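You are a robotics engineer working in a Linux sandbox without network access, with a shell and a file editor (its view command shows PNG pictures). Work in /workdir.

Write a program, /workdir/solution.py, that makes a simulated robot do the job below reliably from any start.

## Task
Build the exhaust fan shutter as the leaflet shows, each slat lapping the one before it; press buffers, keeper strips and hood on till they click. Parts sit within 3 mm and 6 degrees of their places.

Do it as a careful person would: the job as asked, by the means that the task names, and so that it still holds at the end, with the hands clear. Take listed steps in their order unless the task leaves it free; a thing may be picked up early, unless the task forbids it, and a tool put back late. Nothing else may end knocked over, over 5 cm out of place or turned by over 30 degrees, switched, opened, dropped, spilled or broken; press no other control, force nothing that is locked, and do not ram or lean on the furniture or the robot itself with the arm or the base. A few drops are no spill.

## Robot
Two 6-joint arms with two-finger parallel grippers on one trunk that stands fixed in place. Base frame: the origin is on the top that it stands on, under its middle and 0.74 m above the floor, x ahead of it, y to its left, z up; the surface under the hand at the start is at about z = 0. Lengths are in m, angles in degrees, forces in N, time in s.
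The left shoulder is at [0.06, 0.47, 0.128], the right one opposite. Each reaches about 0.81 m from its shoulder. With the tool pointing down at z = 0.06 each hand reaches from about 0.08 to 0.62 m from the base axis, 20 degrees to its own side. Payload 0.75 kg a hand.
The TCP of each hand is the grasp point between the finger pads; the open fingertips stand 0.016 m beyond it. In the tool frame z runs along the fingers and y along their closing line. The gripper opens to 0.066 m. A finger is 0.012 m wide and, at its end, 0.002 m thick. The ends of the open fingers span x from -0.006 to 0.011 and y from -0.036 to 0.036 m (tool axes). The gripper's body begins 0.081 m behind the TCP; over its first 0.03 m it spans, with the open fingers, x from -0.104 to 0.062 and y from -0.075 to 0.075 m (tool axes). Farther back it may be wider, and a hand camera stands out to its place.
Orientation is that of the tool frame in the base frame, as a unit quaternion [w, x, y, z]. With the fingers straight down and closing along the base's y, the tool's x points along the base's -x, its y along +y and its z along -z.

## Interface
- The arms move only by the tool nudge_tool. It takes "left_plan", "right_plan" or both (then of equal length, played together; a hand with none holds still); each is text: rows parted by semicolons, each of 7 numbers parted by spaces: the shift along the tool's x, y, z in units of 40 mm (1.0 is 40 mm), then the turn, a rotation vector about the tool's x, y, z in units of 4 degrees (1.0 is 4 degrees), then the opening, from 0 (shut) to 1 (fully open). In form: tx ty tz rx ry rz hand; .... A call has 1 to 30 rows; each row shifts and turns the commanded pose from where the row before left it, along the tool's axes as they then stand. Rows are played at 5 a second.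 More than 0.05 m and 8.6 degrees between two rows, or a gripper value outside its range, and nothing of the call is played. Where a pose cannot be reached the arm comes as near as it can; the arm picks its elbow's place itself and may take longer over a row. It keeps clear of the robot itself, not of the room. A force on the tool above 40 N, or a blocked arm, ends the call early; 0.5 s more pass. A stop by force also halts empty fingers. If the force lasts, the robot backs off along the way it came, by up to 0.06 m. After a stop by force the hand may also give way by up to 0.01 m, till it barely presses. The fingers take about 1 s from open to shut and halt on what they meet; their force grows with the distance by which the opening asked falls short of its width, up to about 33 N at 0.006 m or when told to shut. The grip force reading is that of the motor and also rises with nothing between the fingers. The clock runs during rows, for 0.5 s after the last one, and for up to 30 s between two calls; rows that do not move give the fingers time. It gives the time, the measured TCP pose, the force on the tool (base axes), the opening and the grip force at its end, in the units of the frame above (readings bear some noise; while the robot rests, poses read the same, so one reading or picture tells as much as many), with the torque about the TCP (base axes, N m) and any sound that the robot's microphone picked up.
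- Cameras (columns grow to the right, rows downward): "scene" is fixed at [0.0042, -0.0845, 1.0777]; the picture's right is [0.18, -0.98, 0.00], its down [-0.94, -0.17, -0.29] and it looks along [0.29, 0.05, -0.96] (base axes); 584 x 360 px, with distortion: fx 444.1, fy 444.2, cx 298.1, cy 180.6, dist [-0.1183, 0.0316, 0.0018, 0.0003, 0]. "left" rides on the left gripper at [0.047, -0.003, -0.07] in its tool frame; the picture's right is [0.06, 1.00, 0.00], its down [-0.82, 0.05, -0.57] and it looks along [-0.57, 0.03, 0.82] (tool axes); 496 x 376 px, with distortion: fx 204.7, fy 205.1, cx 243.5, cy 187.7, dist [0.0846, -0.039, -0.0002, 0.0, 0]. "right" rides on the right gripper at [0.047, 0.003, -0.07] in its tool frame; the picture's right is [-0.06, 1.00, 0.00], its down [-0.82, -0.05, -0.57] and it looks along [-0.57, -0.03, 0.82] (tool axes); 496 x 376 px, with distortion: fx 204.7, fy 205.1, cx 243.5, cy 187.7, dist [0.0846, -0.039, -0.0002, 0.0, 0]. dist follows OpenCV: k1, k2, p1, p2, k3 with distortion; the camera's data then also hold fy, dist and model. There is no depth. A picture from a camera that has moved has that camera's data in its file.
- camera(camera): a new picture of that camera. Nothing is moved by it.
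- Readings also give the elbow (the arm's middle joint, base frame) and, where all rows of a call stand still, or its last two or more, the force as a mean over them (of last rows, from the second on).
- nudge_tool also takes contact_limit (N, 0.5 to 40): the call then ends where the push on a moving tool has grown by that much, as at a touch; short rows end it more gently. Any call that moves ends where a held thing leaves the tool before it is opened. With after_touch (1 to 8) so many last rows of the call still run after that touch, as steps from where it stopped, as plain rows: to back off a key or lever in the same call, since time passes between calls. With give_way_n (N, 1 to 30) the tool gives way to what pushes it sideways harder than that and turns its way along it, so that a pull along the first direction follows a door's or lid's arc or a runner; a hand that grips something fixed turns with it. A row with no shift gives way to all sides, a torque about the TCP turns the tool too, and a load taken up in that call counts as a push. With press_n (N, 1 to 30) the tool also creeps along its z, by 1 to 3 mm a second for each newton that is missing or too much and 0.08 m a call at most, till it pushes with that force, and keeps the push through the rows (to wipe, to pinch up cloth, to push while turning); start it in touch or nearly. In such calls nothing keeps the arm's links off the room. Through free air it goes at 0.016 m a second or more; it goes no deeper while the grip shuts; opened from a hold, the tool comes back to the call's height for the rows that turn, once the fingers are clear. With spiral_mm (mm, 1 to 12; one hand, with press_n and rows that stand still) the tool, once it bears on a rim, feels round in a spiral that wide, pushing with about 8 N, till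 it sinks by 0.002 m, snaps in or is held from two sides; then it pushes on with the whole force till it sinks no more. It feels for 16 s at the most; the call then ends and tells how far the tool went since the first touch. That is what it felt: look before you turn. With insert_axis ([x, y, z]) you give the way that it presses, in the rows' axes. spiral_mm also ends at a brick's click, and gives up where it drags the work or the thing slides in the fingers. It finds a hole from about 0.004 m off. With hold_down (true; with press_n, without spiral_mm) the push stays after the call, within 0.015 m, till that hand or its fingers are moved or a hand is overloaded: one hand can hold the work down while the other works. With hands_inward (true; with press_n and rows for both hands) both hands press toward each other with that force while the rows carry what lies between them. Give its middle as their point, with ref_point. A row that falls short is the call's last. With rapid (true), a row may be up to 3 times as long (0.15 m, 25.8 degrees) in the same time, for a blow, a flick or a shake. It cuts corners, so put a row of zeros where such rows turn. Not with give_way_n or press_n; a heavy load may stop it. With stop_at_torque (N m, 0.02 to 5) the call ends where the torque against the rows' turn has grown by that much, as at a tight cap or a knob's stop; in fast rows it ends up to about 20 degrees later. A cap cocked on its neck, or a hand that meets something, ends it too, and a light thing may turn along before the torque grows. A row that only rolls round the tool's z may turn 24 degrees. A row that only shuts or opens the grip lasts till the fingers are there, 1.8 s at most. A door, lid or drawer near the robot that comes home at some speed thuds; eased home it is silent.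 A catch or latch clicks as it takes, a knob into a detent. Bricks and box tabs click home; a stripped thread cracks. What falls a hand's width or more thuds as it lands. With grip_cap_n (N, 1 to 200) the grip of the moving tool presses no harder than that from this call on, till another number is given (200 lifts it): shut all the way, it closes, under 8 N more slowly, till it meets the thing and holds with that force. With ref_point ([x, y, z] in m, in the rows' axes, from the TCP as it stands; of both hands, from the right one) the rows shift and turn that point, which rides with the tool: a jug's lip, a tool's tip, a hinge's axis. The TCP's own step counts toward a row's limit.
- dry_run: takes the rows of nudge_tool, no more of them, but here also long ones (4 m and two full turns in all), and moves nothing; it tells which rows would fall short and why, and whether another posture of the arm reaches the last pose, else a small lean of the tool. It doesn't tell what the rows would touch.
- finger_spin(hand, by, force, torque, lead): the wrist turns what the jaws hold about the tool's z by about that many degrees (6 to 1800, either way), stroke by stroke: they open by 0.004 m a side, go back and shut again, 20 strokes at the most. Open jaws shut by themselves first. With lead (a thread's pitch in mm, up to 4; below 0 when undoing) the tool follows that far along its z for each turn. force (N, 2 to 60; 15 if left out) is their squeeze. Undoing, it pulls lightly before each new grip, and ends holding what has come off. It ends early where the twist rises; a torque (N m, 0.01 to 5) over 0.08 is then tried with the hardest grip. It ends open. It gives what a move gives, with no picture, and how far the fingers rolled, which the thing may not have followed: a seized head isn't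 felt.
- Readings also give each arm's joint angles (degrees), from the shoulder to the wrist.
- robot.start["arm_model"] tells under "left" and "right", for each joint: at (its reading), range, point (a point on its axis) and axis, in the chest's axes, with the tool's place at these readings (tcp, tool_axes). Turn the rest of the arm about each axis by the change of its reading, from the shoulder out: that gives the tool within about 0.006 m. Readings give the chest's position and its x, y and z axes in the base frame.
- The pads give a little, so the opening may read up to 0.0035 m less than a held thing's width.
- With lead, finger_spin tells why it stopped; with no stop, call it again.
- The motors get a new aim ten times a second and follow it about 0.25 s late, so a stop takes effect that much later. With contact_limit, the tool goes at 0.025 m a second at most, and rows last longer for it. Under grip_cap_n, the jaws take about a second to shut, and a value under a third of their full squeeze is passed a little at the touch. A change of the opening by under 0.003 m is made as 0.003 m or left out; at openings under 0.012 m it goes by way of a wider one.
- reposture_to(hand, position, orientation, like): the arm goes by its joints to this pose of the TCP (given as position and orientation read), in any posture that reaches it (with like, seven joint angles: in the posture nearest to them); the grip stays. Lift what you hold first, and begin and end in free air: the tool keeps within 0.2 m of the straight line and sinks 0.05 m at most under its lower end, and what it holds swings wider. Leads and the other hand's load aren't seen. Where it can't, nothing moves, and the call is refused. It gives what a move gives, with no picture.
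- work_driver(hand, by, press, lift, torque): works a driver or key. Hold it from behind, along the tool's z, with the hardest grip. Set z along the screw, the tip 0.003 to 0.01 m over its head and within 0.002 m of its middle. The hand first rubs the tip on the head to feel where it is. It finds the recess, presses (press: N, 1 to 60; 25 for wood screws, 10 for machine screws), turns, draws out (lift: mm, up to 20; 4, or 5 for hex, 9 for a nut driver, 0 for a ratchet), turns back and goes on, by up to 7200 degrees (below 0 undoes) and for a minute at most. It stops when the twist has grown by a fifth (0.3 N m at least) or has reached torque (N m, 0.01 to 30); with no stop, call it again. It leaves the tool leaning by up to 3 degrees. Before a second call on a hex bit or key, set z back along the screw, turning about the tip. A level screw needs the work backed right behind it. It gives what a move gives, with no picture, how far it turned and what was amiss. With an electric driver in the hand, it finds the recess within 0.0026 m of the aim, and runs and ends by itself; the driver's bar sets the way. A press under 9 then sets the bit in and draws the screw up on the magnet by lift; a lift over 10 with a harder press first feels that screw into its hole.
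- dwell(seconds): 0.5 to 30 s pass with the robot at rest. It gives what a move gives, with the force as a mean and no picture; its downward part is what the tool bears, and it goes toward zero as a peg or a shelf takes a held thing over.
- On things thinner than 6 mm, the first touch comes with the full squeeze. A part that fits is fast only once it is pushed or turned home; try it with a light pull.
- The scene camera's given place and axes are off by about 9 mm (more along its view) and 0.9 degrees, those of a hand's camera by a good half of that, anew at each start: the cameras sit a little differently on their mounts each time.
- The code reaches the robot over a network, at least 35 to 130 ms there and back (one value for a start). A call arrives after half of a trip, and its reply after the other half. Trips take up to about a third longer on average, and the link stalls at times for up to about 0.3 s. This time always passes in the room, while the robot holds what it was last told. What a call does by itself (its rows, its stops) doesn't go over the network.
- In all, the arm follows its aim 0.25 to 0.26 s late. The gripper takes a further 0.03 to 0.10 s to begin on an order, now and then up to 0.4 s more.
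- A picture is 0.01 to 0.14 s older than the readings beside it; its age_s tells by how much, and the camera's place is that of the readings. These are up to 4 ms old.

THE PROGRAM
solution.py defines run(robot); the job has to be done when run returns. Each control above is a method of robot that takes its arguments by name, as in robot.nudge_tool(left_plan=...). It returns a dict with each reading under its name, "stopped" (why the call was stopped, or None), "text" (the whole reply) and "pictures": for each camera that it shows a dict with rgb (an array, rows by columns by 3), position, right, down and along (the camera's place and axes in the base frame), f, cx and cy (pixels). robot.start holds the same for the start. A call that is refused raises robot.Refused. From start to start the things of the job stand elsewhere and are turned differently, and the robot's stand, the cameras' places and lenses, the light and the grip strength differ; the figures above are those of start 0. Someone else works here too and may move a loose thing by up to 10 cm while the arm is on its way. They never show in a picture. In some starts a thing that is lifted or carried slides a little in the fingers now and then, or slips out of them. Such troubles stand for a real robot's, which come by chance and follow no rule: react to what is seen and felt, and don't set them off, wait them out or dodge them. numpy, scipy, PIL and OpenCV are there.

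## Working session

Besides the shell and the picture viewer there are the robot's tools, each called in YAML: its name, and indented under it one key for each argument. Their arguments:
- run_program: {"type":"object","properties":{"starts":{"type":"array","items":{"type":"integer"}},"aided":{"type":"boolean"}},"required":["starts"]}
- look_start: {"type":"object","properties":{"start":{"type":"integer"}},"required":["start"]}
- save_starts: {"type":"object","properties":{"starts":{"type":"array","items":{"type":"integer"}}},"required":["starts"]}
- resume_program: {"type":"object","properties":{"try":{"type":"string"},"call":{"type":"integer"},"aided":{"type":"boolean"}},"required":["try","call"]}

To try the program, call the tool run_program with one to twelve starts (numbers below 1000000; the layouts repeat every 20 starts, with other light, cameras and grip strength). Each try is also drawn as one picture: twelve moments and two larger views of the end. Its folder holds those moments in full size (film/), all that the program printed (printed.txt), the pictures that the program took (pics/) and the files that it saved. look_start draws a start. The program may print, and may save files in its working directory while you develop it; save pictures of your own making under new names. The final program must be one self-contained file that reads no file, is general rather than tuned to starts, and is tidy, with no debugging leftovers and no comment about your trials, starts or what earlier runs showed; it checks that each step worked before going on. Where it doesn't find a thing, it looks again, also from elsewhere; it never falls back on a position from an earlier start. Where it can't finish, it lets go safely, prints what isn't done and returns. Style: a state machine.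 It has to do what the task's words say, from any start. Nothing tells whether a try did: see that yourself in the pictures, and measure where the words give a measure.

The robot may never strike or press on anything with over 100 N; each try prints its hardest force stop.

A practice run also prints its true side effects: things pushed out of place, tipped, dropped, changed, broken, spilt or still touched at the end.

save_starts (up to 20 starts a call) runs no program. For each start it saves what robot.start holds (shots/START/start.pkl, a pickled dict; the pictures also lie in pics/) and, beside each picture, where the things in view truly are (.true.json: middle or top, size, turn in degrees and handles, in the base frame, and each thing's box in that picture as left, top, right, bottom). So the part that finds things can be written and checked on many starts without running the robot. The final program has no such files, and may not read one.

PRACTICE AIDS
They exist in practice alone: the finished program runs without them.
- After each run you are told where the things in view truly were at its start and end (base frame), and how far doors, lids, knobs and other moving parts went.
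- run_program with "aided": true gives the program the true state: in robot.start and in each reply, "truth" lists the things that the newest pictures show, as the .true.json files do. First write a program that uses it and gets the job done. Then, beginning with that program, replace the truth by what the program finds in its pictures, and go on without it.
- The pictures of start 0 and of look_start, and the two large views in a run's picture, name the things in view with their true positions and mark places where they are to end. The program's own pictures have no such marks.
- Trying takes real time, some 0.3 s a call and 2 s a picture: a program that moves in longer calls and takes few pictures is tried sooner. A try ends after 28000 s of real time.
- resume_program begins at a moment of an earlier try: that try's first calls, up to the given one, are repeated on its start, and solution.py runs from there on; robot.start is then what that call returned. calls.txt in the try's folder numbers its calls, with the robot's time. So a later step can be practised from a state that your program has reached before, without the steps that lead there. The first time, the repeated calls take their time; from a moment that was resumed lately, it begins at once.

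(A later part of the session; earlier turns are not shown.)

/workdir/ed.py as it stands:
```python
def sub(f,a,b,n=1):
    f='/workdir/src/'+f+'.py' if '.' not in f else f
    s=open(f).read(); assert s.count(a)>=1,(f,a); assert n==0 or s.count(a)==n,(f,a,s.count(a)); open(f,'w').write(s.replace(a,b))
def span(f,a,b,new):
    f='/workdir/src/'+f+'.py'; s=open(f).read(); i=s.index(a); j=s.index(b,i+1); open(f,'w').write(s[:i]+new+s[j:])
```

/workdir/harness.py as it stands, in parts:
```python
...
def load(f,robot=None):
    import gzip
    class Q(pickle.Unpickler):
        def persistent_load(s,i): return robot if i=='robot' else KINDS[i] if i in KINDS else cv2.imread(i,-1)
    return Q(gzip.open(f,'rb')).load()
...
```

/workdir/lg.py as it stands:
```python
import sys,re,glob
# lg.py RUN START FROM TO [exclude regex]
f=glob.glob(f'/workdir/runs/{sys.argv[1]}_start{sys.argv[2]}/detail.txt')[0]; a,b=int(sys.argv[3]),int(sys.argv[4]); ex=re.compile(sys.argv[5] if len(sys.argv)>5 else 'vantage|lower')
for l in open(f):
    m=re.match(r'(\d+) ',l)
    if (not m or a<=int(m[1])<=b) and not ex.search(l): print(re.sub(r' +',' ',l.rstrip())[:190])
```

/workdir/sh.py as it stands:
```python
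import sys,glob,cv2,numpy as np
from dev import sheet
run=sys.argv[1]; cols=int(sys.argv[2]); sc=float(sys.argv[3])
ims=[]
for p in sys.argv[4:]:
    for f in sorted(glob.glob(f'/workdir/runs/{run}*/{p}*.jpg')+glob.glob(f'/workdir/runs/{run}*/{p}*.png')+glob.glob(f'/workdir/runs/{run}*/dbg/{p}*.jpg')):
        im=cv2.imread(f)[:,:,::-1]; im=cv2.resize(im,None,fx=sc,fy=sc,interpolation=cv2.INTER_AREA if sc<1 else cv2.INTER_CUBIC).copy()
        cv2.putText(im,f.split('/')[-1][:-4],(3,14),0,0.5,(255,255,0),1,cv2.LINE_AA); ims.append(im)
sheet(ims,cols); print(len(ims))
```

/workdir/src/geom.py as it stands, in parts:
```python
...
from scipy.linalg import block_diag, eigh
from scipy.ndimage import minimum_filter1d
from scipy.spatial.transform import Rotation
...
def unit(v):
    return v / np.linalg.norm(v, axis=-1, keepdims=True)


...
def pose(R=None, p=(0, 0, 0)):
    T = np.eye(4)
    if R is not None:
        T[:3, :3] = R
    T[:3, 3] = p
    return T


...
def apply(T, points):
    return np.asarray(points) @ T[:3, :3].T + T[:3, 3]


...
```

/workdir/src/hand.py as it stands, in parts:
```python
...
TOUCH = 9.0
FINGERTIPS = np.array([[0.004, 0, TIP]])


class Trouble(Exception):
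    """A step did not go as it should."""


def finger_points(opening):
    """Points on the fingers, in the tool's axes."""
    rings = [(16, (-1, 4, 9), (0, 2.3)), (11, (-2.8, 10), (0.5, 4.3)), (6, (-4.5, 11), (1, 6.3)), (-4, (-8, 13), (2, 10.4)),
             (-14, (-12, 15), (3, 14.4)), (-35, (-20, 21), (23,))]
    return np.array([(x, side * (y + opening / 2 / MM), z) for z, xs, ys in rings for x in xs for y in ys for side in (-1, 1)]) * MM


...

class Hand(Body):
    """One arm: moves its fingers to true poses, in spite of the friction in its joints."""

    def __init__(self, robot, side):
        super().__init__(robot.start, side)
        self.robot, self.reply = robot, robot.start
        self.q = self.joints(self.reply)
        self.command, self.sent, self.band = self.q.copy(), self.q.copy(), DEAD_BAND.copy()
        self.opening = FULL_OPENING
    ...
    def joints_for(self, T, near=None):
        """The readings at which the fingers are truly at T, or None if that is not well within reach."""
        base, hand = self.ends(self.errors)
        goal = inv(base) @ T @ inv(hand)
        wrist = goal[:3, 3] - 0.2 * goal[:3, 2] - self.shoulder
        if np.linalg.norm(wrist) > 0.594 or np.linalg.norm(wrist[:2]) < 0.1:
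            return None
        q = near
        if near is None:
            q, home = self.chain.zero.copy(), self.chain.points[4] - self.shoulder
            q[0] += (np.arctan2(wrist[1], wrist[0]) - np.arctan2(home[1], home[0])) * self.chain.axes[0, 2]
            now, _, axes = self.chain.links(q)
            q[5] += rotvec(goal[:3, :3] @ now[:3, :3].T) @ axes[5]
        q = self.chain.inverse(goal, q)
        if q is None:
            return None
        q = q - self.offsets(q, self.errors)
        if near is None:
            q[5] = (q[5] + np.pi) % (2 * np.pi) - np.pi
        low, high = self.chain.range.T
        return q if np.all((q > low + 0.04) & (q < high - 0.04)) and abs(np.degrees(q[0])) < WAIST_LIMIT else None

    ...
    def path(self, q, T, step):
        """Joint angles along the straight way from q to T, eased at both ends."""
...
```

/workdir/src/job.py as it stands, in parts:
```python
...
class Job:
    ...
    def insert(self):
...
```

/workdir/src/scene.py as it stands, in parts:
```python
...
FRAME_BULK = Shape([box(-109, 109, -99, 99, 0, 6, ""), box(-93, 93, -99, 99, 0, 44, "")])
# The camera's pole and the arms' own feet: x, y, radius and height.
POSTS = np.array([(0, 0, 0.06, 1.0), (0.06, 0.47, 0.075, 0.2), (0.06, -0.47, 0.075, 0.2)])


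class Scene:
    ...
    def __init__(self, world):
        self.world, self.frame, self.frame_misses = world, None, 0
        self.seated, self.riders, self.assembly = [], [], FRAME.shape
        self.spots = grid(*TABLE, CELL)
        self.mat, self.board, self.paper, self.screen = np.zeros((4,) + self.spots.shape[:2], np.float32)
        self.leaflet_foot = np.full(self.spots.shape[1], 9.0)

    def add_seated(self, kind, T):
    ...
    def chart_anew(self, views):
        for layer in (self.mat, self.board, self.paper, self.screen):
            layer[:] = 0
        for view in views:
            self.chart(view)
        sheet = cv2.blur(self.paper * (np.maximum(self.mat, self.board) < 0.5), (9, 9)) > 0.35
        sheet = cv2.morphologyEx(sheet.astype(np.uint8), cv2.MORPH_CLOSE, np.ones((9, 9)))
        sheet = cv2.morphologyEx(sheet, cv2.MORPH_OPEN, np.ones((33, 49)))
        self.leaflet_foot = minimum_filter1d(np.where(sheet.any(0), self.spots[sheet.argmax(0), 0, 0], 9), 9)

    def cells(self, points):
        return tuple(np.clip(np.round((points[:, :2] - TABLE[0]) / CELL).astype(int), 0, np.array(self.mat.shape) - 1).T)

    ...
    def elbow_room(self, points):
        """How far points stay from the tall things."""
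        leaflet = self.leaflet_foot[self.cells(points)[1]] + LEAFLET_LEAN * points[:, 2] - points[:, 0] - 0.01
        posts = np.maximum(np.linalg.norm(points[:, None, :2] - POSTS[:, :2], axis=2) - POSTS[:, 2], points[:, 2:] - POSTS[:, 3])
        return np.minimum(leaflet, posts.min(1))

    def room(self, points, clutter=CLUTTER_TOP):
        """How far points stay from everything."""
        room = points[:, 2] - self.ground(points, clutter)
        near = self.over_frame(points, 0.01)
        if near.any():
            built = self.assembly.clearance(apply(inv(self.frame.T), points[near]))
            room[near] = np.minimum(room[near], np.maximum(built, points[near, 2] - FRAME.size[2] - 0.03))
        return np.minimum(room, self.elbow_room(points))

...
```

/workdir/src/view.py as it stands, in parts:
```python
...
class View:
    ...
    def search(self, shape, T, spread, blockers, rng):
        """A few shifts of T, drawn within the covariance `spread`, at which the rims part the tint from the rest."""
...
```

run_program:
  starts: [0]
  aided: true

```text
start 0: the program ran to its end; ended at 19 s after 250 calls; force stops 0; side effects: none; picture: runs/028_start0/film.png
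truly, at the start (base frame, m): shutter frame middle [0.337, 0.089, 0.022], turned -85.0 degrees; shutter slat middle [0.242, 0.31, 0.024], turned -90.0 degrees; shutter slat middle [0.306, 0.31, 0.024], turned -90.0 degrees; shutter slat middle [0.37, 0.31, 0.024], turned -90.0 degrees; shutter slat middle [0.434, 0.31, 0.024], turned -90.0 degrees; shutter slat middle [0.498, 0.31, 0.024], turned -90.0 degrees; insect screen middle [0.327, -0.14, 0.024], turned -61.0 degrees; rubber buffer middle [0.462, -0.103, 0.015], turned -167.0 degrees; rubber buffer middle [0.285, -0.37, 0.006], turned -96.0 degrees; keeper strip middle [0.325, -0.267, 0.015], turned -90.0 degrees; keeper strip middle [0.327, -0.415, 0.011], turned -178.0 degrees; rain hood middle [0.472, -0.314, 0.016], turned -78.0 degrees; trim board middle [0.35, -0.205, 0.008], turned -90.0 degrees; slat board middle [0.37, 0.31, 0.011], turned -90.0 degrees; brown plug middle [0.525, -0.218, 0.006], turned 0.0 degrees; leaflet middle [0.635, 0.075, 0.133], turned -90.0 degrees
truly, at the end (base frame, m): shutter frame middle [0.337, 0.089, 0.022], turned -85.0 degrees; shutter slat middle [0.242, 0.31, 0.024], turned -90.0 degrees; shutter slat middle [0.306, 0.31, 0.024], turned -90.0 degrees; shutter slat middle [0.37, 0.31, 0.024], turned -90.0 degrees; shutter slat middle [0.434, 0.31, 0.024], turned -90.0 degrees; shutter slat middle [0.498, 0.31, 0.024], turned -90.0 degrees; insect screen middle [0.327, -0.14, 0.024], turned -61.0 degrees; rubber buffer middle [0.462, -0.103, 0.015], turned -167.0 degrees; rubber buffer middle [0.285, -0.37, 0.006], turned -96.0 degrees; keeper strip middle [0.325, -0.267, 0.015], turned -90.0 degrees; keeper strip middle [0.327, -0.415, 0.011], turned -178.0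 degrees; rain hood middle [0.472, -0.314, 0.016], turned -78.0 degrees; trim board middle [0.35, -0.205, 0.008], turned -90.0 degrees; slat board middle [0.37, 0.31, 0.011], turned -90.0 degrees; brown plug middle [0.525, -0.218, 0.006], turned 0.0 degrees; leaflet middle [0.635, 0.075, 0.133], turned -90.0 degrees
every row is in reach
every row is in reach
right hand would fall short: row 12, 13, 14, 15, 16, 17, 18, 19, 20, 21, 22, 23, 24, 25, 26, 27, 28, 29, 30 (row 12: the arm would meet the robot's body; short by 0.004 m and 0.0 degrees; no clear posture reaches the last pose from here)
right hand would fall short: row 17, 18, 19, 20, 21, 22, 23, 24, 25, 26, 27, 28, 29, 30 (row 17: the arm would meet the robot's body; short by 0.008 m and 0.0 degrees; no clear posture reaches the last pose from here)
```

```bash
cd /workdir; cat > t21.py <<'E'
from harness import *
import re
from scipy.optimize import minimize
D=pickle.load(open('runs/028_start0/dry.pkl','rb'))
rows=[];kinds={}
for k,(P,t) in enumerate(D):
    m=re.search(r'\(row (\d+): ([^;]*);',t)
    why=m[2] if m else 'ok'; kinds[why]=kinds.get(why,0)+1
    if m and 'body' in why and int(m[1])>1:
        i=int(m[1])-1; T=P[i]
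        own=np.linalg.norm(P[-1][:2,3])>0.1
        c=np.array([0.06,-0.47]) if own else np.zeros(2)
        pts=apply(T,np.vstack([BODY_POINTS,finger_points(0.066)])); d=np.linalg.norm(pts[:,:2]-c,axis=1); j=d.argmin()
        toward=T[:3,:3].T@unit(np.r_[c-T[:2,3],0])
        rows.append((own,T[2,3],np.linalg.norm(T[:2,3]-c),d[j],pts[j,2],np.degrees(np.arctan2(toward[1],toward[0])),np.degrees(np.arcsin(toward[2])),j))
print(kinds)
rows=np.array(rows); np.set_printoptions(precision=3)
for own in (1,0):
    r=rows[rows[:,0]==own]; print(own,len(r)); r=r[np.argsort(-r[:,3])]; print(r[:25,1:]); print(np.percentile(r[:,3],[0,10,25,50,75,90]))
E
python t21.py; grep -h PRINT runs/026_start0/detail.txt runs/026_start4/detail.txt | cut -c1-150; grep -h '!' runs/026_start0/detail.txt | cut -c1-330 | head -5
```

```text
{'ok': 51, "the arm would meet the robot's body": 169, 'joint 6 at its end (1 is at the shoulder)': 30}
1 124
[[   0.2      0.252    0.163    0.312  107.86    -7.45    27.   ]
 [   0.05     0.212    0.129    0.144   58.939    8.087   40.   ]
 [   0.025    0.172    0.101    0.105   87.752    0.078   26.   ]
 [   0.05     0.228    0.1      0.149  -30.449  -18.588   29.   ]
 [   0.025    0.212    0.1      0.214  -96.337  -22.665   50.   ]
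 [   0.05     0.172    0.096    0.173  -71.787   -7.509   15.   ]
 [   0.025    0.116    0.096    0.113    7.722   33.85    43.   ]
 [   0.05     0.124    0.095    0.167   28.58    31.334   40.   ]
 [   0.025    0.196    0.094    0.148  -80.451   -9.262   29.   ]
 [   0.025    0.172    0.094    0.106  105.937    0.      26.   ]
 [   0.05     0.156    0.094    0.137  -84.116    4.734   14.   ]
 [   0.025    0.172    0.094    0.1     74.627   -1.439   40.   ]
 [   0.025    0.26     0.093    0.089 -159.378  -27.331    1.   ]
 [   0.05     0.164    0.092    0.136  -99.809    3.72    14.   ]
 [   0.05     0.156    0.091    0.153   89.735    4.594   40.   ]
 [   0.025    0.14     0.091    0.125   41.392   20.413   40.   ]
 [   0.05     0.164    0.09     0.134  100.671    2.425   26.   ]
 [   0.025    0.196    0.09     0.119   71.867  -15.39    41.   ]
 [   0.05     0.164    0.089    0.133   93.084    0.407   26.   ]
 [   0.05     0.156    0.084    0.125  -45.734    5.734   28.   ]
 [   0.05     0.172    0.08     0.17   100.31    -6.758   27.   ]
 [   0.09     0.148    0.079    0.224   82.796    0.526   41.   ]
 [   0.09     0.124    0.079    0.172   18.642   19.402   43.   ]
 [   0.025    0.164    0.079    0.106   69.564    0.      40.   ]
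 [   0.025    0.148    0.078    0.087  -16.18     0.      42.   ]]
[0.002 0.015 0.031 0.057 0.073 0.093]
0 45
[[   0.05     0.26     0.18     0.171  143.409   24.139   12.   ]
 [   0.025    0.252    0.177    0.156   90.979    0.05    27.   ]
 [   0.025    0.276    0.166    0.143   46.233   -6.349   41.   ]
 [   0.025    0.276    0.161    0.135   31.234  -12.053   41.   ]
 [   0.2      0.22     0.154    0.264   -2.665    0.359   42.   ]
 [   0.025    0.284    0.135    0.195   17.385  -27.407   51.   ]
 [   0.025    0.196    0.131    0.077   -5.497   -1.834   42.   ]
 [   0.14     0.18     0.125    0.203  -10.066    8.158   42.   ]
 [   0.025    0.196    0.125    0.079   14.103   -3.522   43.   ]
 [   0.025    0.284    0.124    0.096 -133.64   -21.224    1.   ]
 [   0.025    0.188    0.123    0.087   -2.26     0.      42.   ]
 [   0.2      0.188    0.123    0.253   -5.477   -1.579   42.   ]
 [   0.14     0.204    0.12     0.225   69.048    2.831   40.   ]
 [   0.05     0.244    0.115    0.147   55.723  -16.398   41.   ]
 [   0.05     0.268    0.108    0.211   11.852  -31.938   51.   ]
 [   0.09     0.204    0.107    0.171   54.372    0.      40.   ]
 [   0.14     0.212    0.107    0.275  172.887    0.912   11.   ]
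 [   0.025    0.228    0.105    0.158 -168.841   -3.213    1.   ]
 [   0.14     0.164    0.103    0.226   85.342    5.45    26.   ]
 [   0.05     0.244    0.101    0.228  -43.459  -22.614   50.   ]
 [   0.14     0.252    0.101    0.304   21.082  -28.633   51.   ]
 [   0.2      0.188    0.1      0.299  129.6     13.025   12.   ]
 [   0.14     0.22     0.098    0.332  -75.762  -19.047   50.   ]
 [   0.14     0.18     0.096    0.212   28.445   -3.068   40.   ]
 [   0.025    0.236    0.091    0.107  171.817  -22.49     7.   ]]
[0.041 0.05  0.07  0.098 0.123 0.146]
199 PRINT buffer, pick: it is not where it was
264 PRINT buffer, pick: the right arm was stopped: out of reach
277 PRINT buffer, pick: the right arm was stopped: out of reach
288 PRINT buffer, pick: the right arm was stopped: out of reach
301 PRINT buffer, pick: the right arm was stopped: out of reach
312 PRINT buffer, pick: the right arm was stopped: out of reach
244 PRINT buffer, insert: it does not go in
304 PRINT buffer, find: the right arm was stopped: out of reach
306 PRINT buffer, find: not found
186     ! None heard: snap
```

```bash
cd /workdir; cat > t21.py <<'E'
from harness import *
import re
D=pickle.load(open('runs/028_start0/dry.pkl','rb'))
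PTS=np.vstack([BODY_POINTS,finger_points(0.066)])
bad=[];good=[]
for k,(P,t) in enumerate(D):
    m=re.search(r'\(row (\d+): ([^;]*);',t)
    if m and 'body' in m[2] and int(m[1])>1: bad.append(P[int(m[1])-1]); good+=P[max(0,int(m[1])-8):int(m[1])-1]
def feats(T,h):
    p=apply(T,PTS); a=np.linalg.norm(p[:,:2]-(0.06,-0.47),axis=1); a=np.hypot(a,np.maximum(p[:,2]-h,0)); return a.min(), np.linalg.norm(p[:,:2],axis=1).min()
np.set_printoptions(precision=3)
for h in (0.1,0.13,0.16,0.2):
    B=np.array([feats(T,h) for T in bad]); own=B[:,0]<B[:,1]
    print(h,'own',np.percentile(B[own,0],[0,10,25,50,75,90,95,100]),'pole',np.percentile(B[~own,1],[0,10,25,50,75,90,95,100]))
B=np.array([feats(T,0.13) for T in bad])
for T,b in zip(bad,B):
    if b[0]>0.105 and b[1]>0.11: print(b,T[:3,3],T[:3,2],T[:3,0])
m=pickle.load(open('runs/026_start0/moves.pkl','rb'))
for n,k,o in m:
    if n in(264,277,288,301,312):
        w,x,y,z=o['right_orientation']; T=pose(Rotation.from_quat([x,y,z,w]).as_matrix(),o['right_position']); print(n,feats(T,0.13),T[:3,3],T[:3,2],o['text'][-250:].split('\n')[-1])
E
python t21.py
```

```text
0.1 own [0.014 0.046 0.059 0.076 0.089 0.101 0.105 0.155] pole [0.041 0.05  0.07  0.097 0.121 0.134 0.16  0.166]
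0.13 own [0.006 0.032 0.048 0.064 0.079 0.094 0.101 0.155] pole [0.041 0.05  0.07  0.097 0.121 0.134 0.16  0.166]
0.16 own [0.002 0.022 0.038 0.058 0.076 0.094 0.1   0.154] pole [0.041 0.05  0.07  0.097 0.121 0.134 0.16  0.166]
0.2 own [0.002 0.016 0.036 0.057 0.074 0.094 0.096 0.154] pole [0.041 0.05  0.07  0.097 0.121 0.134 0.16  0.166]
[0.122 0.241] [ 0.149 -0.352  0.2  ] [ 0.315 -0.017 -0.949] [ 0.825 -0.49   0.283]
[0.198 0.164] [ 0.191 -0.255  0.2  ] [ 0.384 -0.082 -0.92 ] [ 0.9   -0.191  0.392]
[0.13  0.179] [ 0.154 -0.28   0.05 ] [ 0.195 -0.253 -0.948] [ 0.491 -0.811  0.317]
[0.223 0.123] [ 0.13  -0.136  0.025] [ 0.  0. -1.] [-0.664  0.748  0.   ]
[0.223 0.154] [ 0.1   -0.196  0.2  ] [-0.122 -0.055 -0.991] [-0.414  0.91   0.   ]
[0.31  0.123] [ 0.166 -0.088  0.2  ] [ 0.154  0.231 -0.961] [-0.833  0.553  0.   ]
[0.175 0.166] [ 0.148 -0.233  0.025] [ 0.194 -0.008 -0.981] [-0.96   0.205 -0.192]
[0.261 0.135] [ 0.238 -0.155  0.025] [ 0.536 -0.019 -0.844] [-0.791  0.338 -0.51 ]
[0.233 0.125] [ 0.143 -0.109  0.14 ] [ 0.093  0.357 -0.93 ] [-0.706  0.682  0.191]
[0.231 0.12 ] [ 0.12  -0.165  0.14 ] [-0.014  0.051 -0.999] [-0.965 -0.263  0.   ]
[0.183 0.161] [ 0.148 -0.233  0.025] [ 0.161 -0.145 -0.976] [-0.876  0.435 -0.209]
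[0.155 0.177] [ 0.12  -0.222  0.025] [ 0.044  0.025 -0.999] [-0.871 -0.489 -0.051]
[0.117 0.18 ] [ 0.102 -0.239  0.05 ] [ 0.083  0.48  -0.873] [-0.149 -0.86  -0.487]
[0.225 0.115] [ 0.137 -0.202  0.05 ] [ 0.009 -0.335 -0.942] [-1.    -0.028  0.   ]
[0.202 0.124] [ 0.191 -0.211  0.025] [ 0.348 -0.173 -0.921] [ 0.934 -0.023  0.357]
[0.255 0.131] [ 0.17  -0.098  0.025] [ 0.185  0.257 -0.948] [-0.811  0.585  0.   ]
[0.2   0.125] [ 0.094 -0.172  0.025] [-0.2   -0.18  -0.963] [-0.686  0.727  0.006]
264 (np.float64(0.10035910684672149), np.float64(0.3372643709235617)) [ 0.201 -0.387  0.073] [-0.057  0.052 -0.997] chest axes: [[1.0, 0.0, 0.0], [0.0, 1.0, 0.0], [0.0, 0.0, 1.0]]
277 (np.float64(0.09582738776556403), np.float64(0.3825467601253646)) [ 0.208 -0.394  0.062] [-0.058  0.043 -0.997] chest axes: [[1.0, 0.0, 0.0], [0.0, 1.0, 0.0], [0.0, 0.0, 1.0]]
288 (np.float64(0.10030076667252705), np.float64(0.3376919843751423)) [ 0.202 -0.387  0.071] [-0.058  0.05  -0.997] chest axes: [[1.0, 0.0, 0.0], [0.0, 1.0, 0.0], [0.0, 0.0, 1.0]]
301 (np.float64(0.09435194335189011), np.float64(0.3798031332123572)) [ 0.205 -0.393  0.068] [-0.058  0.043 -0.997] chest axes: [[1.0, 0.0, 0.0], [0.0, 1.0, 0.0], [0.0, 0.0, 1.0]]
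312 (np.float64(0.10213814809123602), np.float64(0.3352150399392451)) [ 0.201 -0.386  0.072] [-0.058  0.046 -0.997] chest axes: [[1.0, 0.0, 0.0], [0.0, 1.0, 0.0], [0.0, 0.0, 1.0]]
```

```bash
cd /workdir; python lg.py 026 0 186 266 'lower|vantage' | cut -c1-160; python sh.py 026_start0 3 0.6 '019[3-9]' '02[2-5]?_*exam' '02[2-5]?_*holl'
```

```text
186 ! None heard: snap
186 press 28 [ 2.3 7.7 18.7] [229.64 125.65 35.34]
189 STATE check buffer 1 t=334.8 real=580
191 sight frame W0.88 m0.89 w0.74 c1.00 s0.6 n428 [-0.6 -1.2 -0.1 -0. 0.1 0.5]
191 seated W0.90 m0.96 w0.95 c0.72 s0.7 n32 [-0.2 -0.5 -0.8 -0.2 0.1 -0. ]
191 check [[0.0, 0.0, -0.0]] 0 True
191 STATE next_part buffer 2 t=338.1 real=586
191 STATE find buffer 2 t=338.1 real=586
191 leads [(0.83, [0.286, -0.364])]
193 examine buffer 0.835 0 [93. 71. 66. 73. 69.] W0.93 m0.96 w0.93 c0.88 s1.1 n65
195 examine buffer 0.837 0 [94. 75. 65. 72. 67.] W0.94 m0.98 w0.96 c0.88 s1.5 n61
195 sight buffer W0.94 m0.97 w0.94 c0.88 s1.1 n63 [ 0.3 0. -0.2 -0.8 0.6 -1.3]
197 sight buffer W0.01 m0.01 w0.02 c0.00 s0.4 n67 [-0.3 0.1 -0. 0. 0. -0.1]
197 hollow {1: np.float32(-0.015783476)}
197 check [[74.4, 506.1, -19.5]] 0.763 False
197 STATE pick buffer 2 t=350.1 real=608
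197 pick right 2.5 1 0 -28 0 0.013
199 sight buffer W0.01 m0.01 w0.01 c0.00 s0.5 n80 [-0.5 -0. -0.3 -0. 0. 0. ]
199 PRINT buffer, pick: it is not where it was
199 STATE recover buffer 2 t=356.7 real=619
201 STATE survey buffer 2 t=359.7 real=622
222 STATE find buffer 2 t=391.9 real=674
222 leads [(0.82, [0.196, -0.352]), (0.67, [0.558, 0.508])]
225 examine buffer 0.82 0 [64. 88. 76. 57. 84.] W0.88 m0.93 w0.92 c0.74 s0.9 n40
227 examine buffer 0.867 0 [69. 93. 71. 80. 89.] W0.93 m0.97 w0.96 c0.82 s1.3 n61
227 sight buffer W0.90 m0.94 w0.92 c0.81 s0.8 n37 [-0.4 0.5 1. -0.1 -0.4 0.1]
229 sight buffer W0.83 m0.94 w0.91 c0.59 s2.1 n68 [-0.4 0.6 -1.7 0.4 1.6 -0.5]
232 sight buffer W0.93 m0.97 w0.96 c0.84 s1.3 n69 [ 0.6 -0.2 0. -0.5 -0.9 0.3]
232 hollow {1: np.float32(0.85564315), -1: np.float32(0.0017333498)}
232 check [[157.6, 479.5, -13.7]] 90.1 False
232 STATE pick buffer 2 t=423.4 real=721
232 pick right 16 1 0 0 0 0.013
234 sight buffer W0.92 m0.95 w0.93 c0.88 s0.9 n58 [ 0. -0.5 1.5 -0. -0.8 -1.1]
240 grip 11.2 11.9
242 held W0.84 m0.96 w0.96 c0.51 s1.6 n28 [ 0.1 0.6 0.3 -0.3 -1. -0.6]
242 STATE route buffer 2 t=438.6 real=747
242 route inf 16
242 STATE set_down buffer 2 t=438.6 real=747
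242 parking 4.3 [[ 0.44 -0.87 -0.23 0.22] [-0.76 -0.5 0.41 -0.4 ] [-0.47 0. -0.88 0.02] [ 0. 0. 0. 1. ]]
254 STATE find buffer 2 t=458.4 real=786
254 leads [(0.67, [0.558, 0.508])]
256 examine buffer 0.825 0 [77. 85. 87. 76. 79.] W0.87 m0.93 w0.88 c0.76 s1.9 n58
258 examine buffer 0.805 0 [63. 88. 90. 58. 56.] W0.90 m0.95 w0.94 c0.77 s1.4 n39
258 sight buffer W0.87 m0.93 w0.88 c0.77 s1.5 n58 [ 0.4 -0.1 0.4 -0.4 0.4 -2.9]
261 sight buffer W0.87 m0.95 w0.93 c0.70 s2.6 n67 [-0.1 -0.2 -3.6 -0.4 1.2 -0.9]
263 sight buffer W0.82 m0.92 w0.92 c0.52 s1.1 n46 [ 0.8 0.5 -0.5 0.2 -0.6 -0.3]
263 hollow {1: np.float32(0.4507295), -1: np.float32(0.1922482)}
263 check [[148.4, 518.1, -14.1]] 89.3 False
263 STATE pick buffer 2 t=486.1 real=824
263 pick right 16 1 0 0 0 0.013
264 PRINT buffer, pick: the right arm was stopped: out of reach
264 STATE recover buffer 2 t=491.3 real=830
266 STATE find buffer 2 t=494.1 real=835
266 leads [(0.67, [0.558, 0.508])]
11
```

View /workdir/v/m.png

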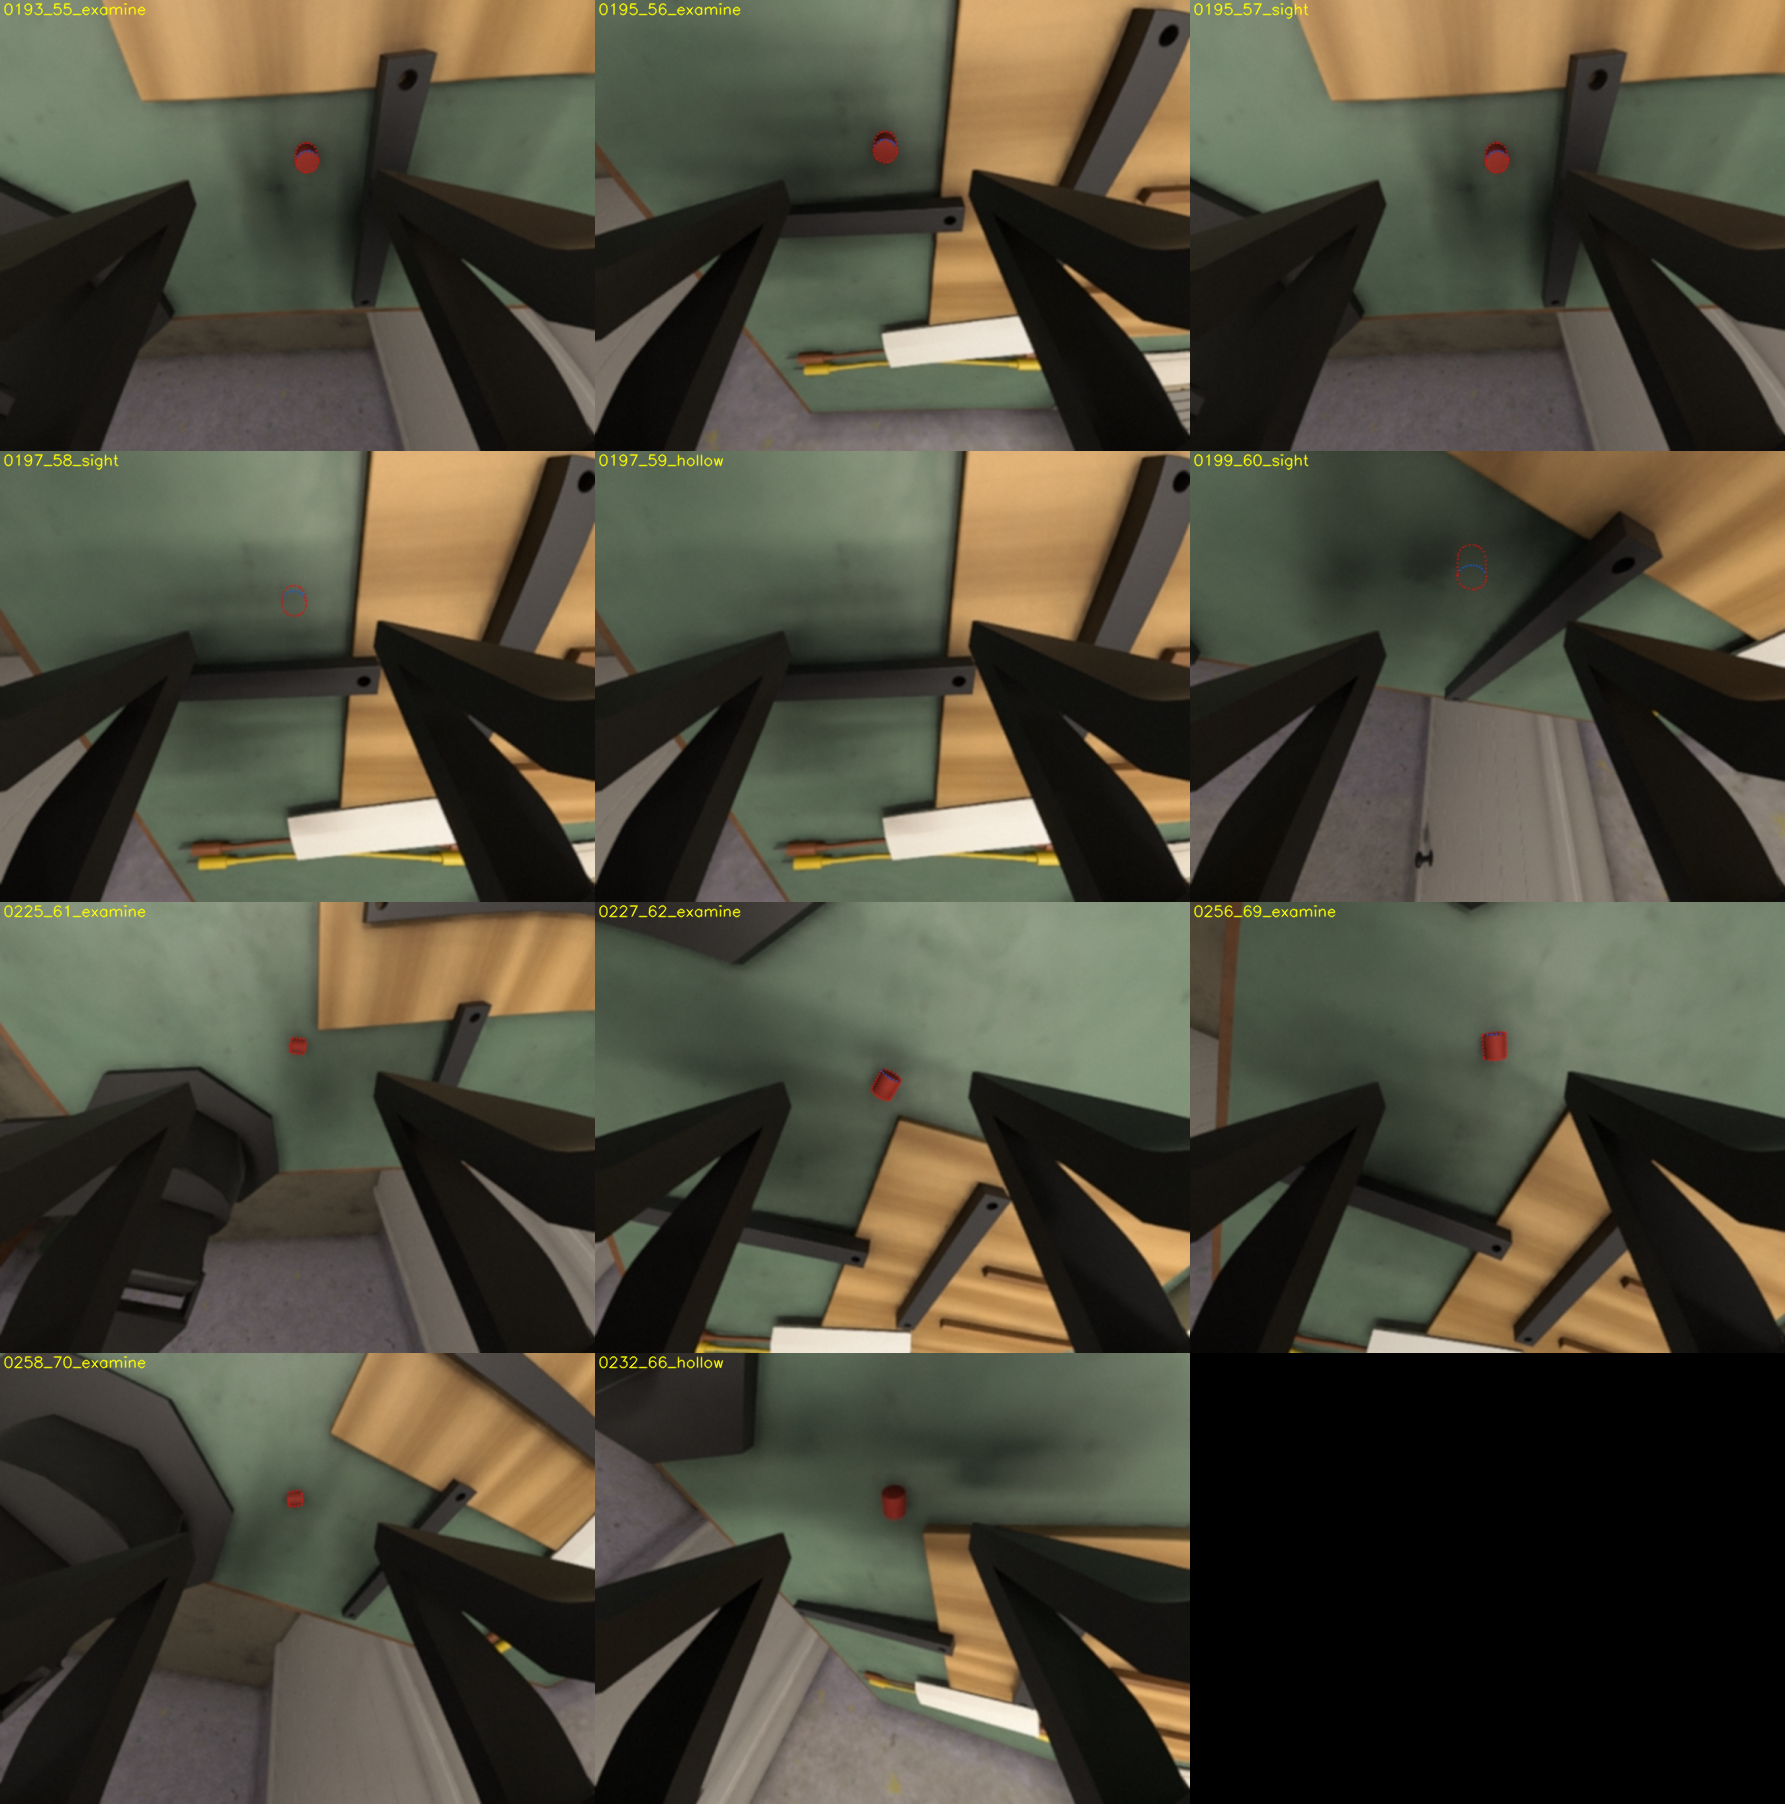

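```bash
cd /workdir; cat > p4.py <<'E'
from ed import *
# ---- hand: the robot's own body
sub('hand','''class Trouble(Exception):''','''# The camera's pole and the arms' own feet: x, y, how near the robot lets a gripper come, and height.
POSTS = np.array([(0, 0, 0.105, 1.0), (0.06, 0.47, 0.108, 0.14), (0.06, -0.47, 0.108, 0.14)])


class Trouble(Exception):''')
sub('hand','''FINGERTIPS = np.array([[0.004, 0, TIP]])


# The camera''','''FINGERTIPS = np.array([[0.004, 0, TIP]])
# The camera''')
sub('hand','''class Hand(Body):''','''def post_room(points):
    """How far points stay outside the room that the robot keeps round its own body."""
    level = np.linalg.norm(points[:, None, :2] - POSTS[:, :2], axis=2)
    return (np.hypot(level, np.maximum(points[:, 2:] - POSTS[:, 3], 0)) - POSTS[:, 2]).min(1)


class Hand(Body):''')
sub('hand','''            if q is None:
                return np.inf
''','''            if q is None or post_room(apply(T, BODY_POINTS)).min() < 0:
                return np.inf
''')
# ---- scene
sub('scene','''# The camera's pole and the arms' own feet: x, y, radius and height.
POSTS = np.array([(0, 0, 0.06, 1.0), (0.06, 0.47, 0.075, 0.2), (0.06, -0.47, 0.075, 0.2)])
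''','')
sub('scene','''        self.leaflet_foot = np.full(self.spots.shape[1], 9.0)
''','''        # For each y of the chart: the x of the nearest bit of the leaflet's foot, and how far to the side that is.
        self.leaflet_foot, self.leaflet_aside = np.full((2, self.spots.shape[1]), 9.0)
        self.worktop = np.ones(self.mat.shape, bool)
''')
span('scene','''        sheet = cv2.blur(self.paper''','''    def cells''','''        bare = np.maximum(self.mat, self.board) > 0.5
        sheet = cv2.blur(self.paper * ~bare, (9, 9)) > 0.35
        sheet = cv2.morphologyEx(sheet.astype(np.uint8), cv2.MORPH_CLOSE, np.ones((9, 9)))
        sheet = cv2.morphologyEx(sheet, cv2.MORPH_OPEN, np.ones((33, 49)))
        if sheet.any():
            aside, (nearest,) = distance_transform_edt(~sheet.any(0), return_indices=True)
            foot = minimum_filter1d(np.where(sheet.any(0), self.spots[sheet.argmax(0), 0, 0], 9), 17)
            self.leaflet_foot, self.leaflet_aside = foot[nearest], aside * CELL
        around = cv2.morphologyEx(np.pad(~bare, 40, constant_values=True).astype(np.uint8), cv2.MORPH_OPEN, np.ones((81, 81)))
        self.worktop = (cv2.dilate(around, np.ones((25, 25)))[40:-40, 40:-40] | cv2.dilate(sheet, np.ones((7, 7)))) == 0

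''')
span('scene','''        leaflet = self.leaflet_foot[self.cells''','''    def room(''','''        row = self.cells(points)[1]
        leaflet = np.maximum(self.leaflet_foot[row] + LEAFLET_LEAN * points[:, 2] - points[:, 0], self.leaflet_aside[row]) - 0.015
        return np.minimum(leaflet - np.minimum(self.leaflet_aside[row] == 0, 0), post_room(points) + 0.02)

''')
sub('geom','import minimum_filter1d','import distance_transform_edt, minimum_filter1d')
E
python p4.py; python - <<'E'
import sys; sys.path.insert(0,'/workdir')
from ed import *
span('scene','''        row = self.cells(points)[1]''','''    def room(''','''        row = self.cells(points)[1]
        leaflet = self.leaflet_foot[row] + LEAFLET_LEAN * points[:, 2] - points[:, 0]
        leaflet = np.where(self.leaflet_aside[row] > 0, np.maximum(leaflet, self.leaflet_aside[row]), leaflet)
        return np.minimum(leaflet - 0.012, post_room(points) + 0.02)

''')
E
cat > t22.py <<'E'
from harness import *
from dev import sheet
import glob
ims=[]
for s in (0,4,10,12,14,17,18):
    f=sorted(glob.glob(f'runs/026_start{s}/ck/*_find.pkl'))[0]
    job,_=load(f); sc=job.scene; sc.chart_anew(job.views)
    im=(np.dstack([sc.board,sc.mat,sc.paper])*255*(0.4+0.6*sc.worktop[...,None])).astype(np.uint8).copy()
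    for j,x in enumerate(sc.leaflet_foot):
        i=int((x-TABLE[0,0])/CELL)
        if i<im.shape[0] and sc.leaflet_aside[j]==0: im[i,j]=255
    ims.append(im[::-1,::-1].copy())
sheet(ims,3)
E
python t22.py
```

```text
(no output)
```

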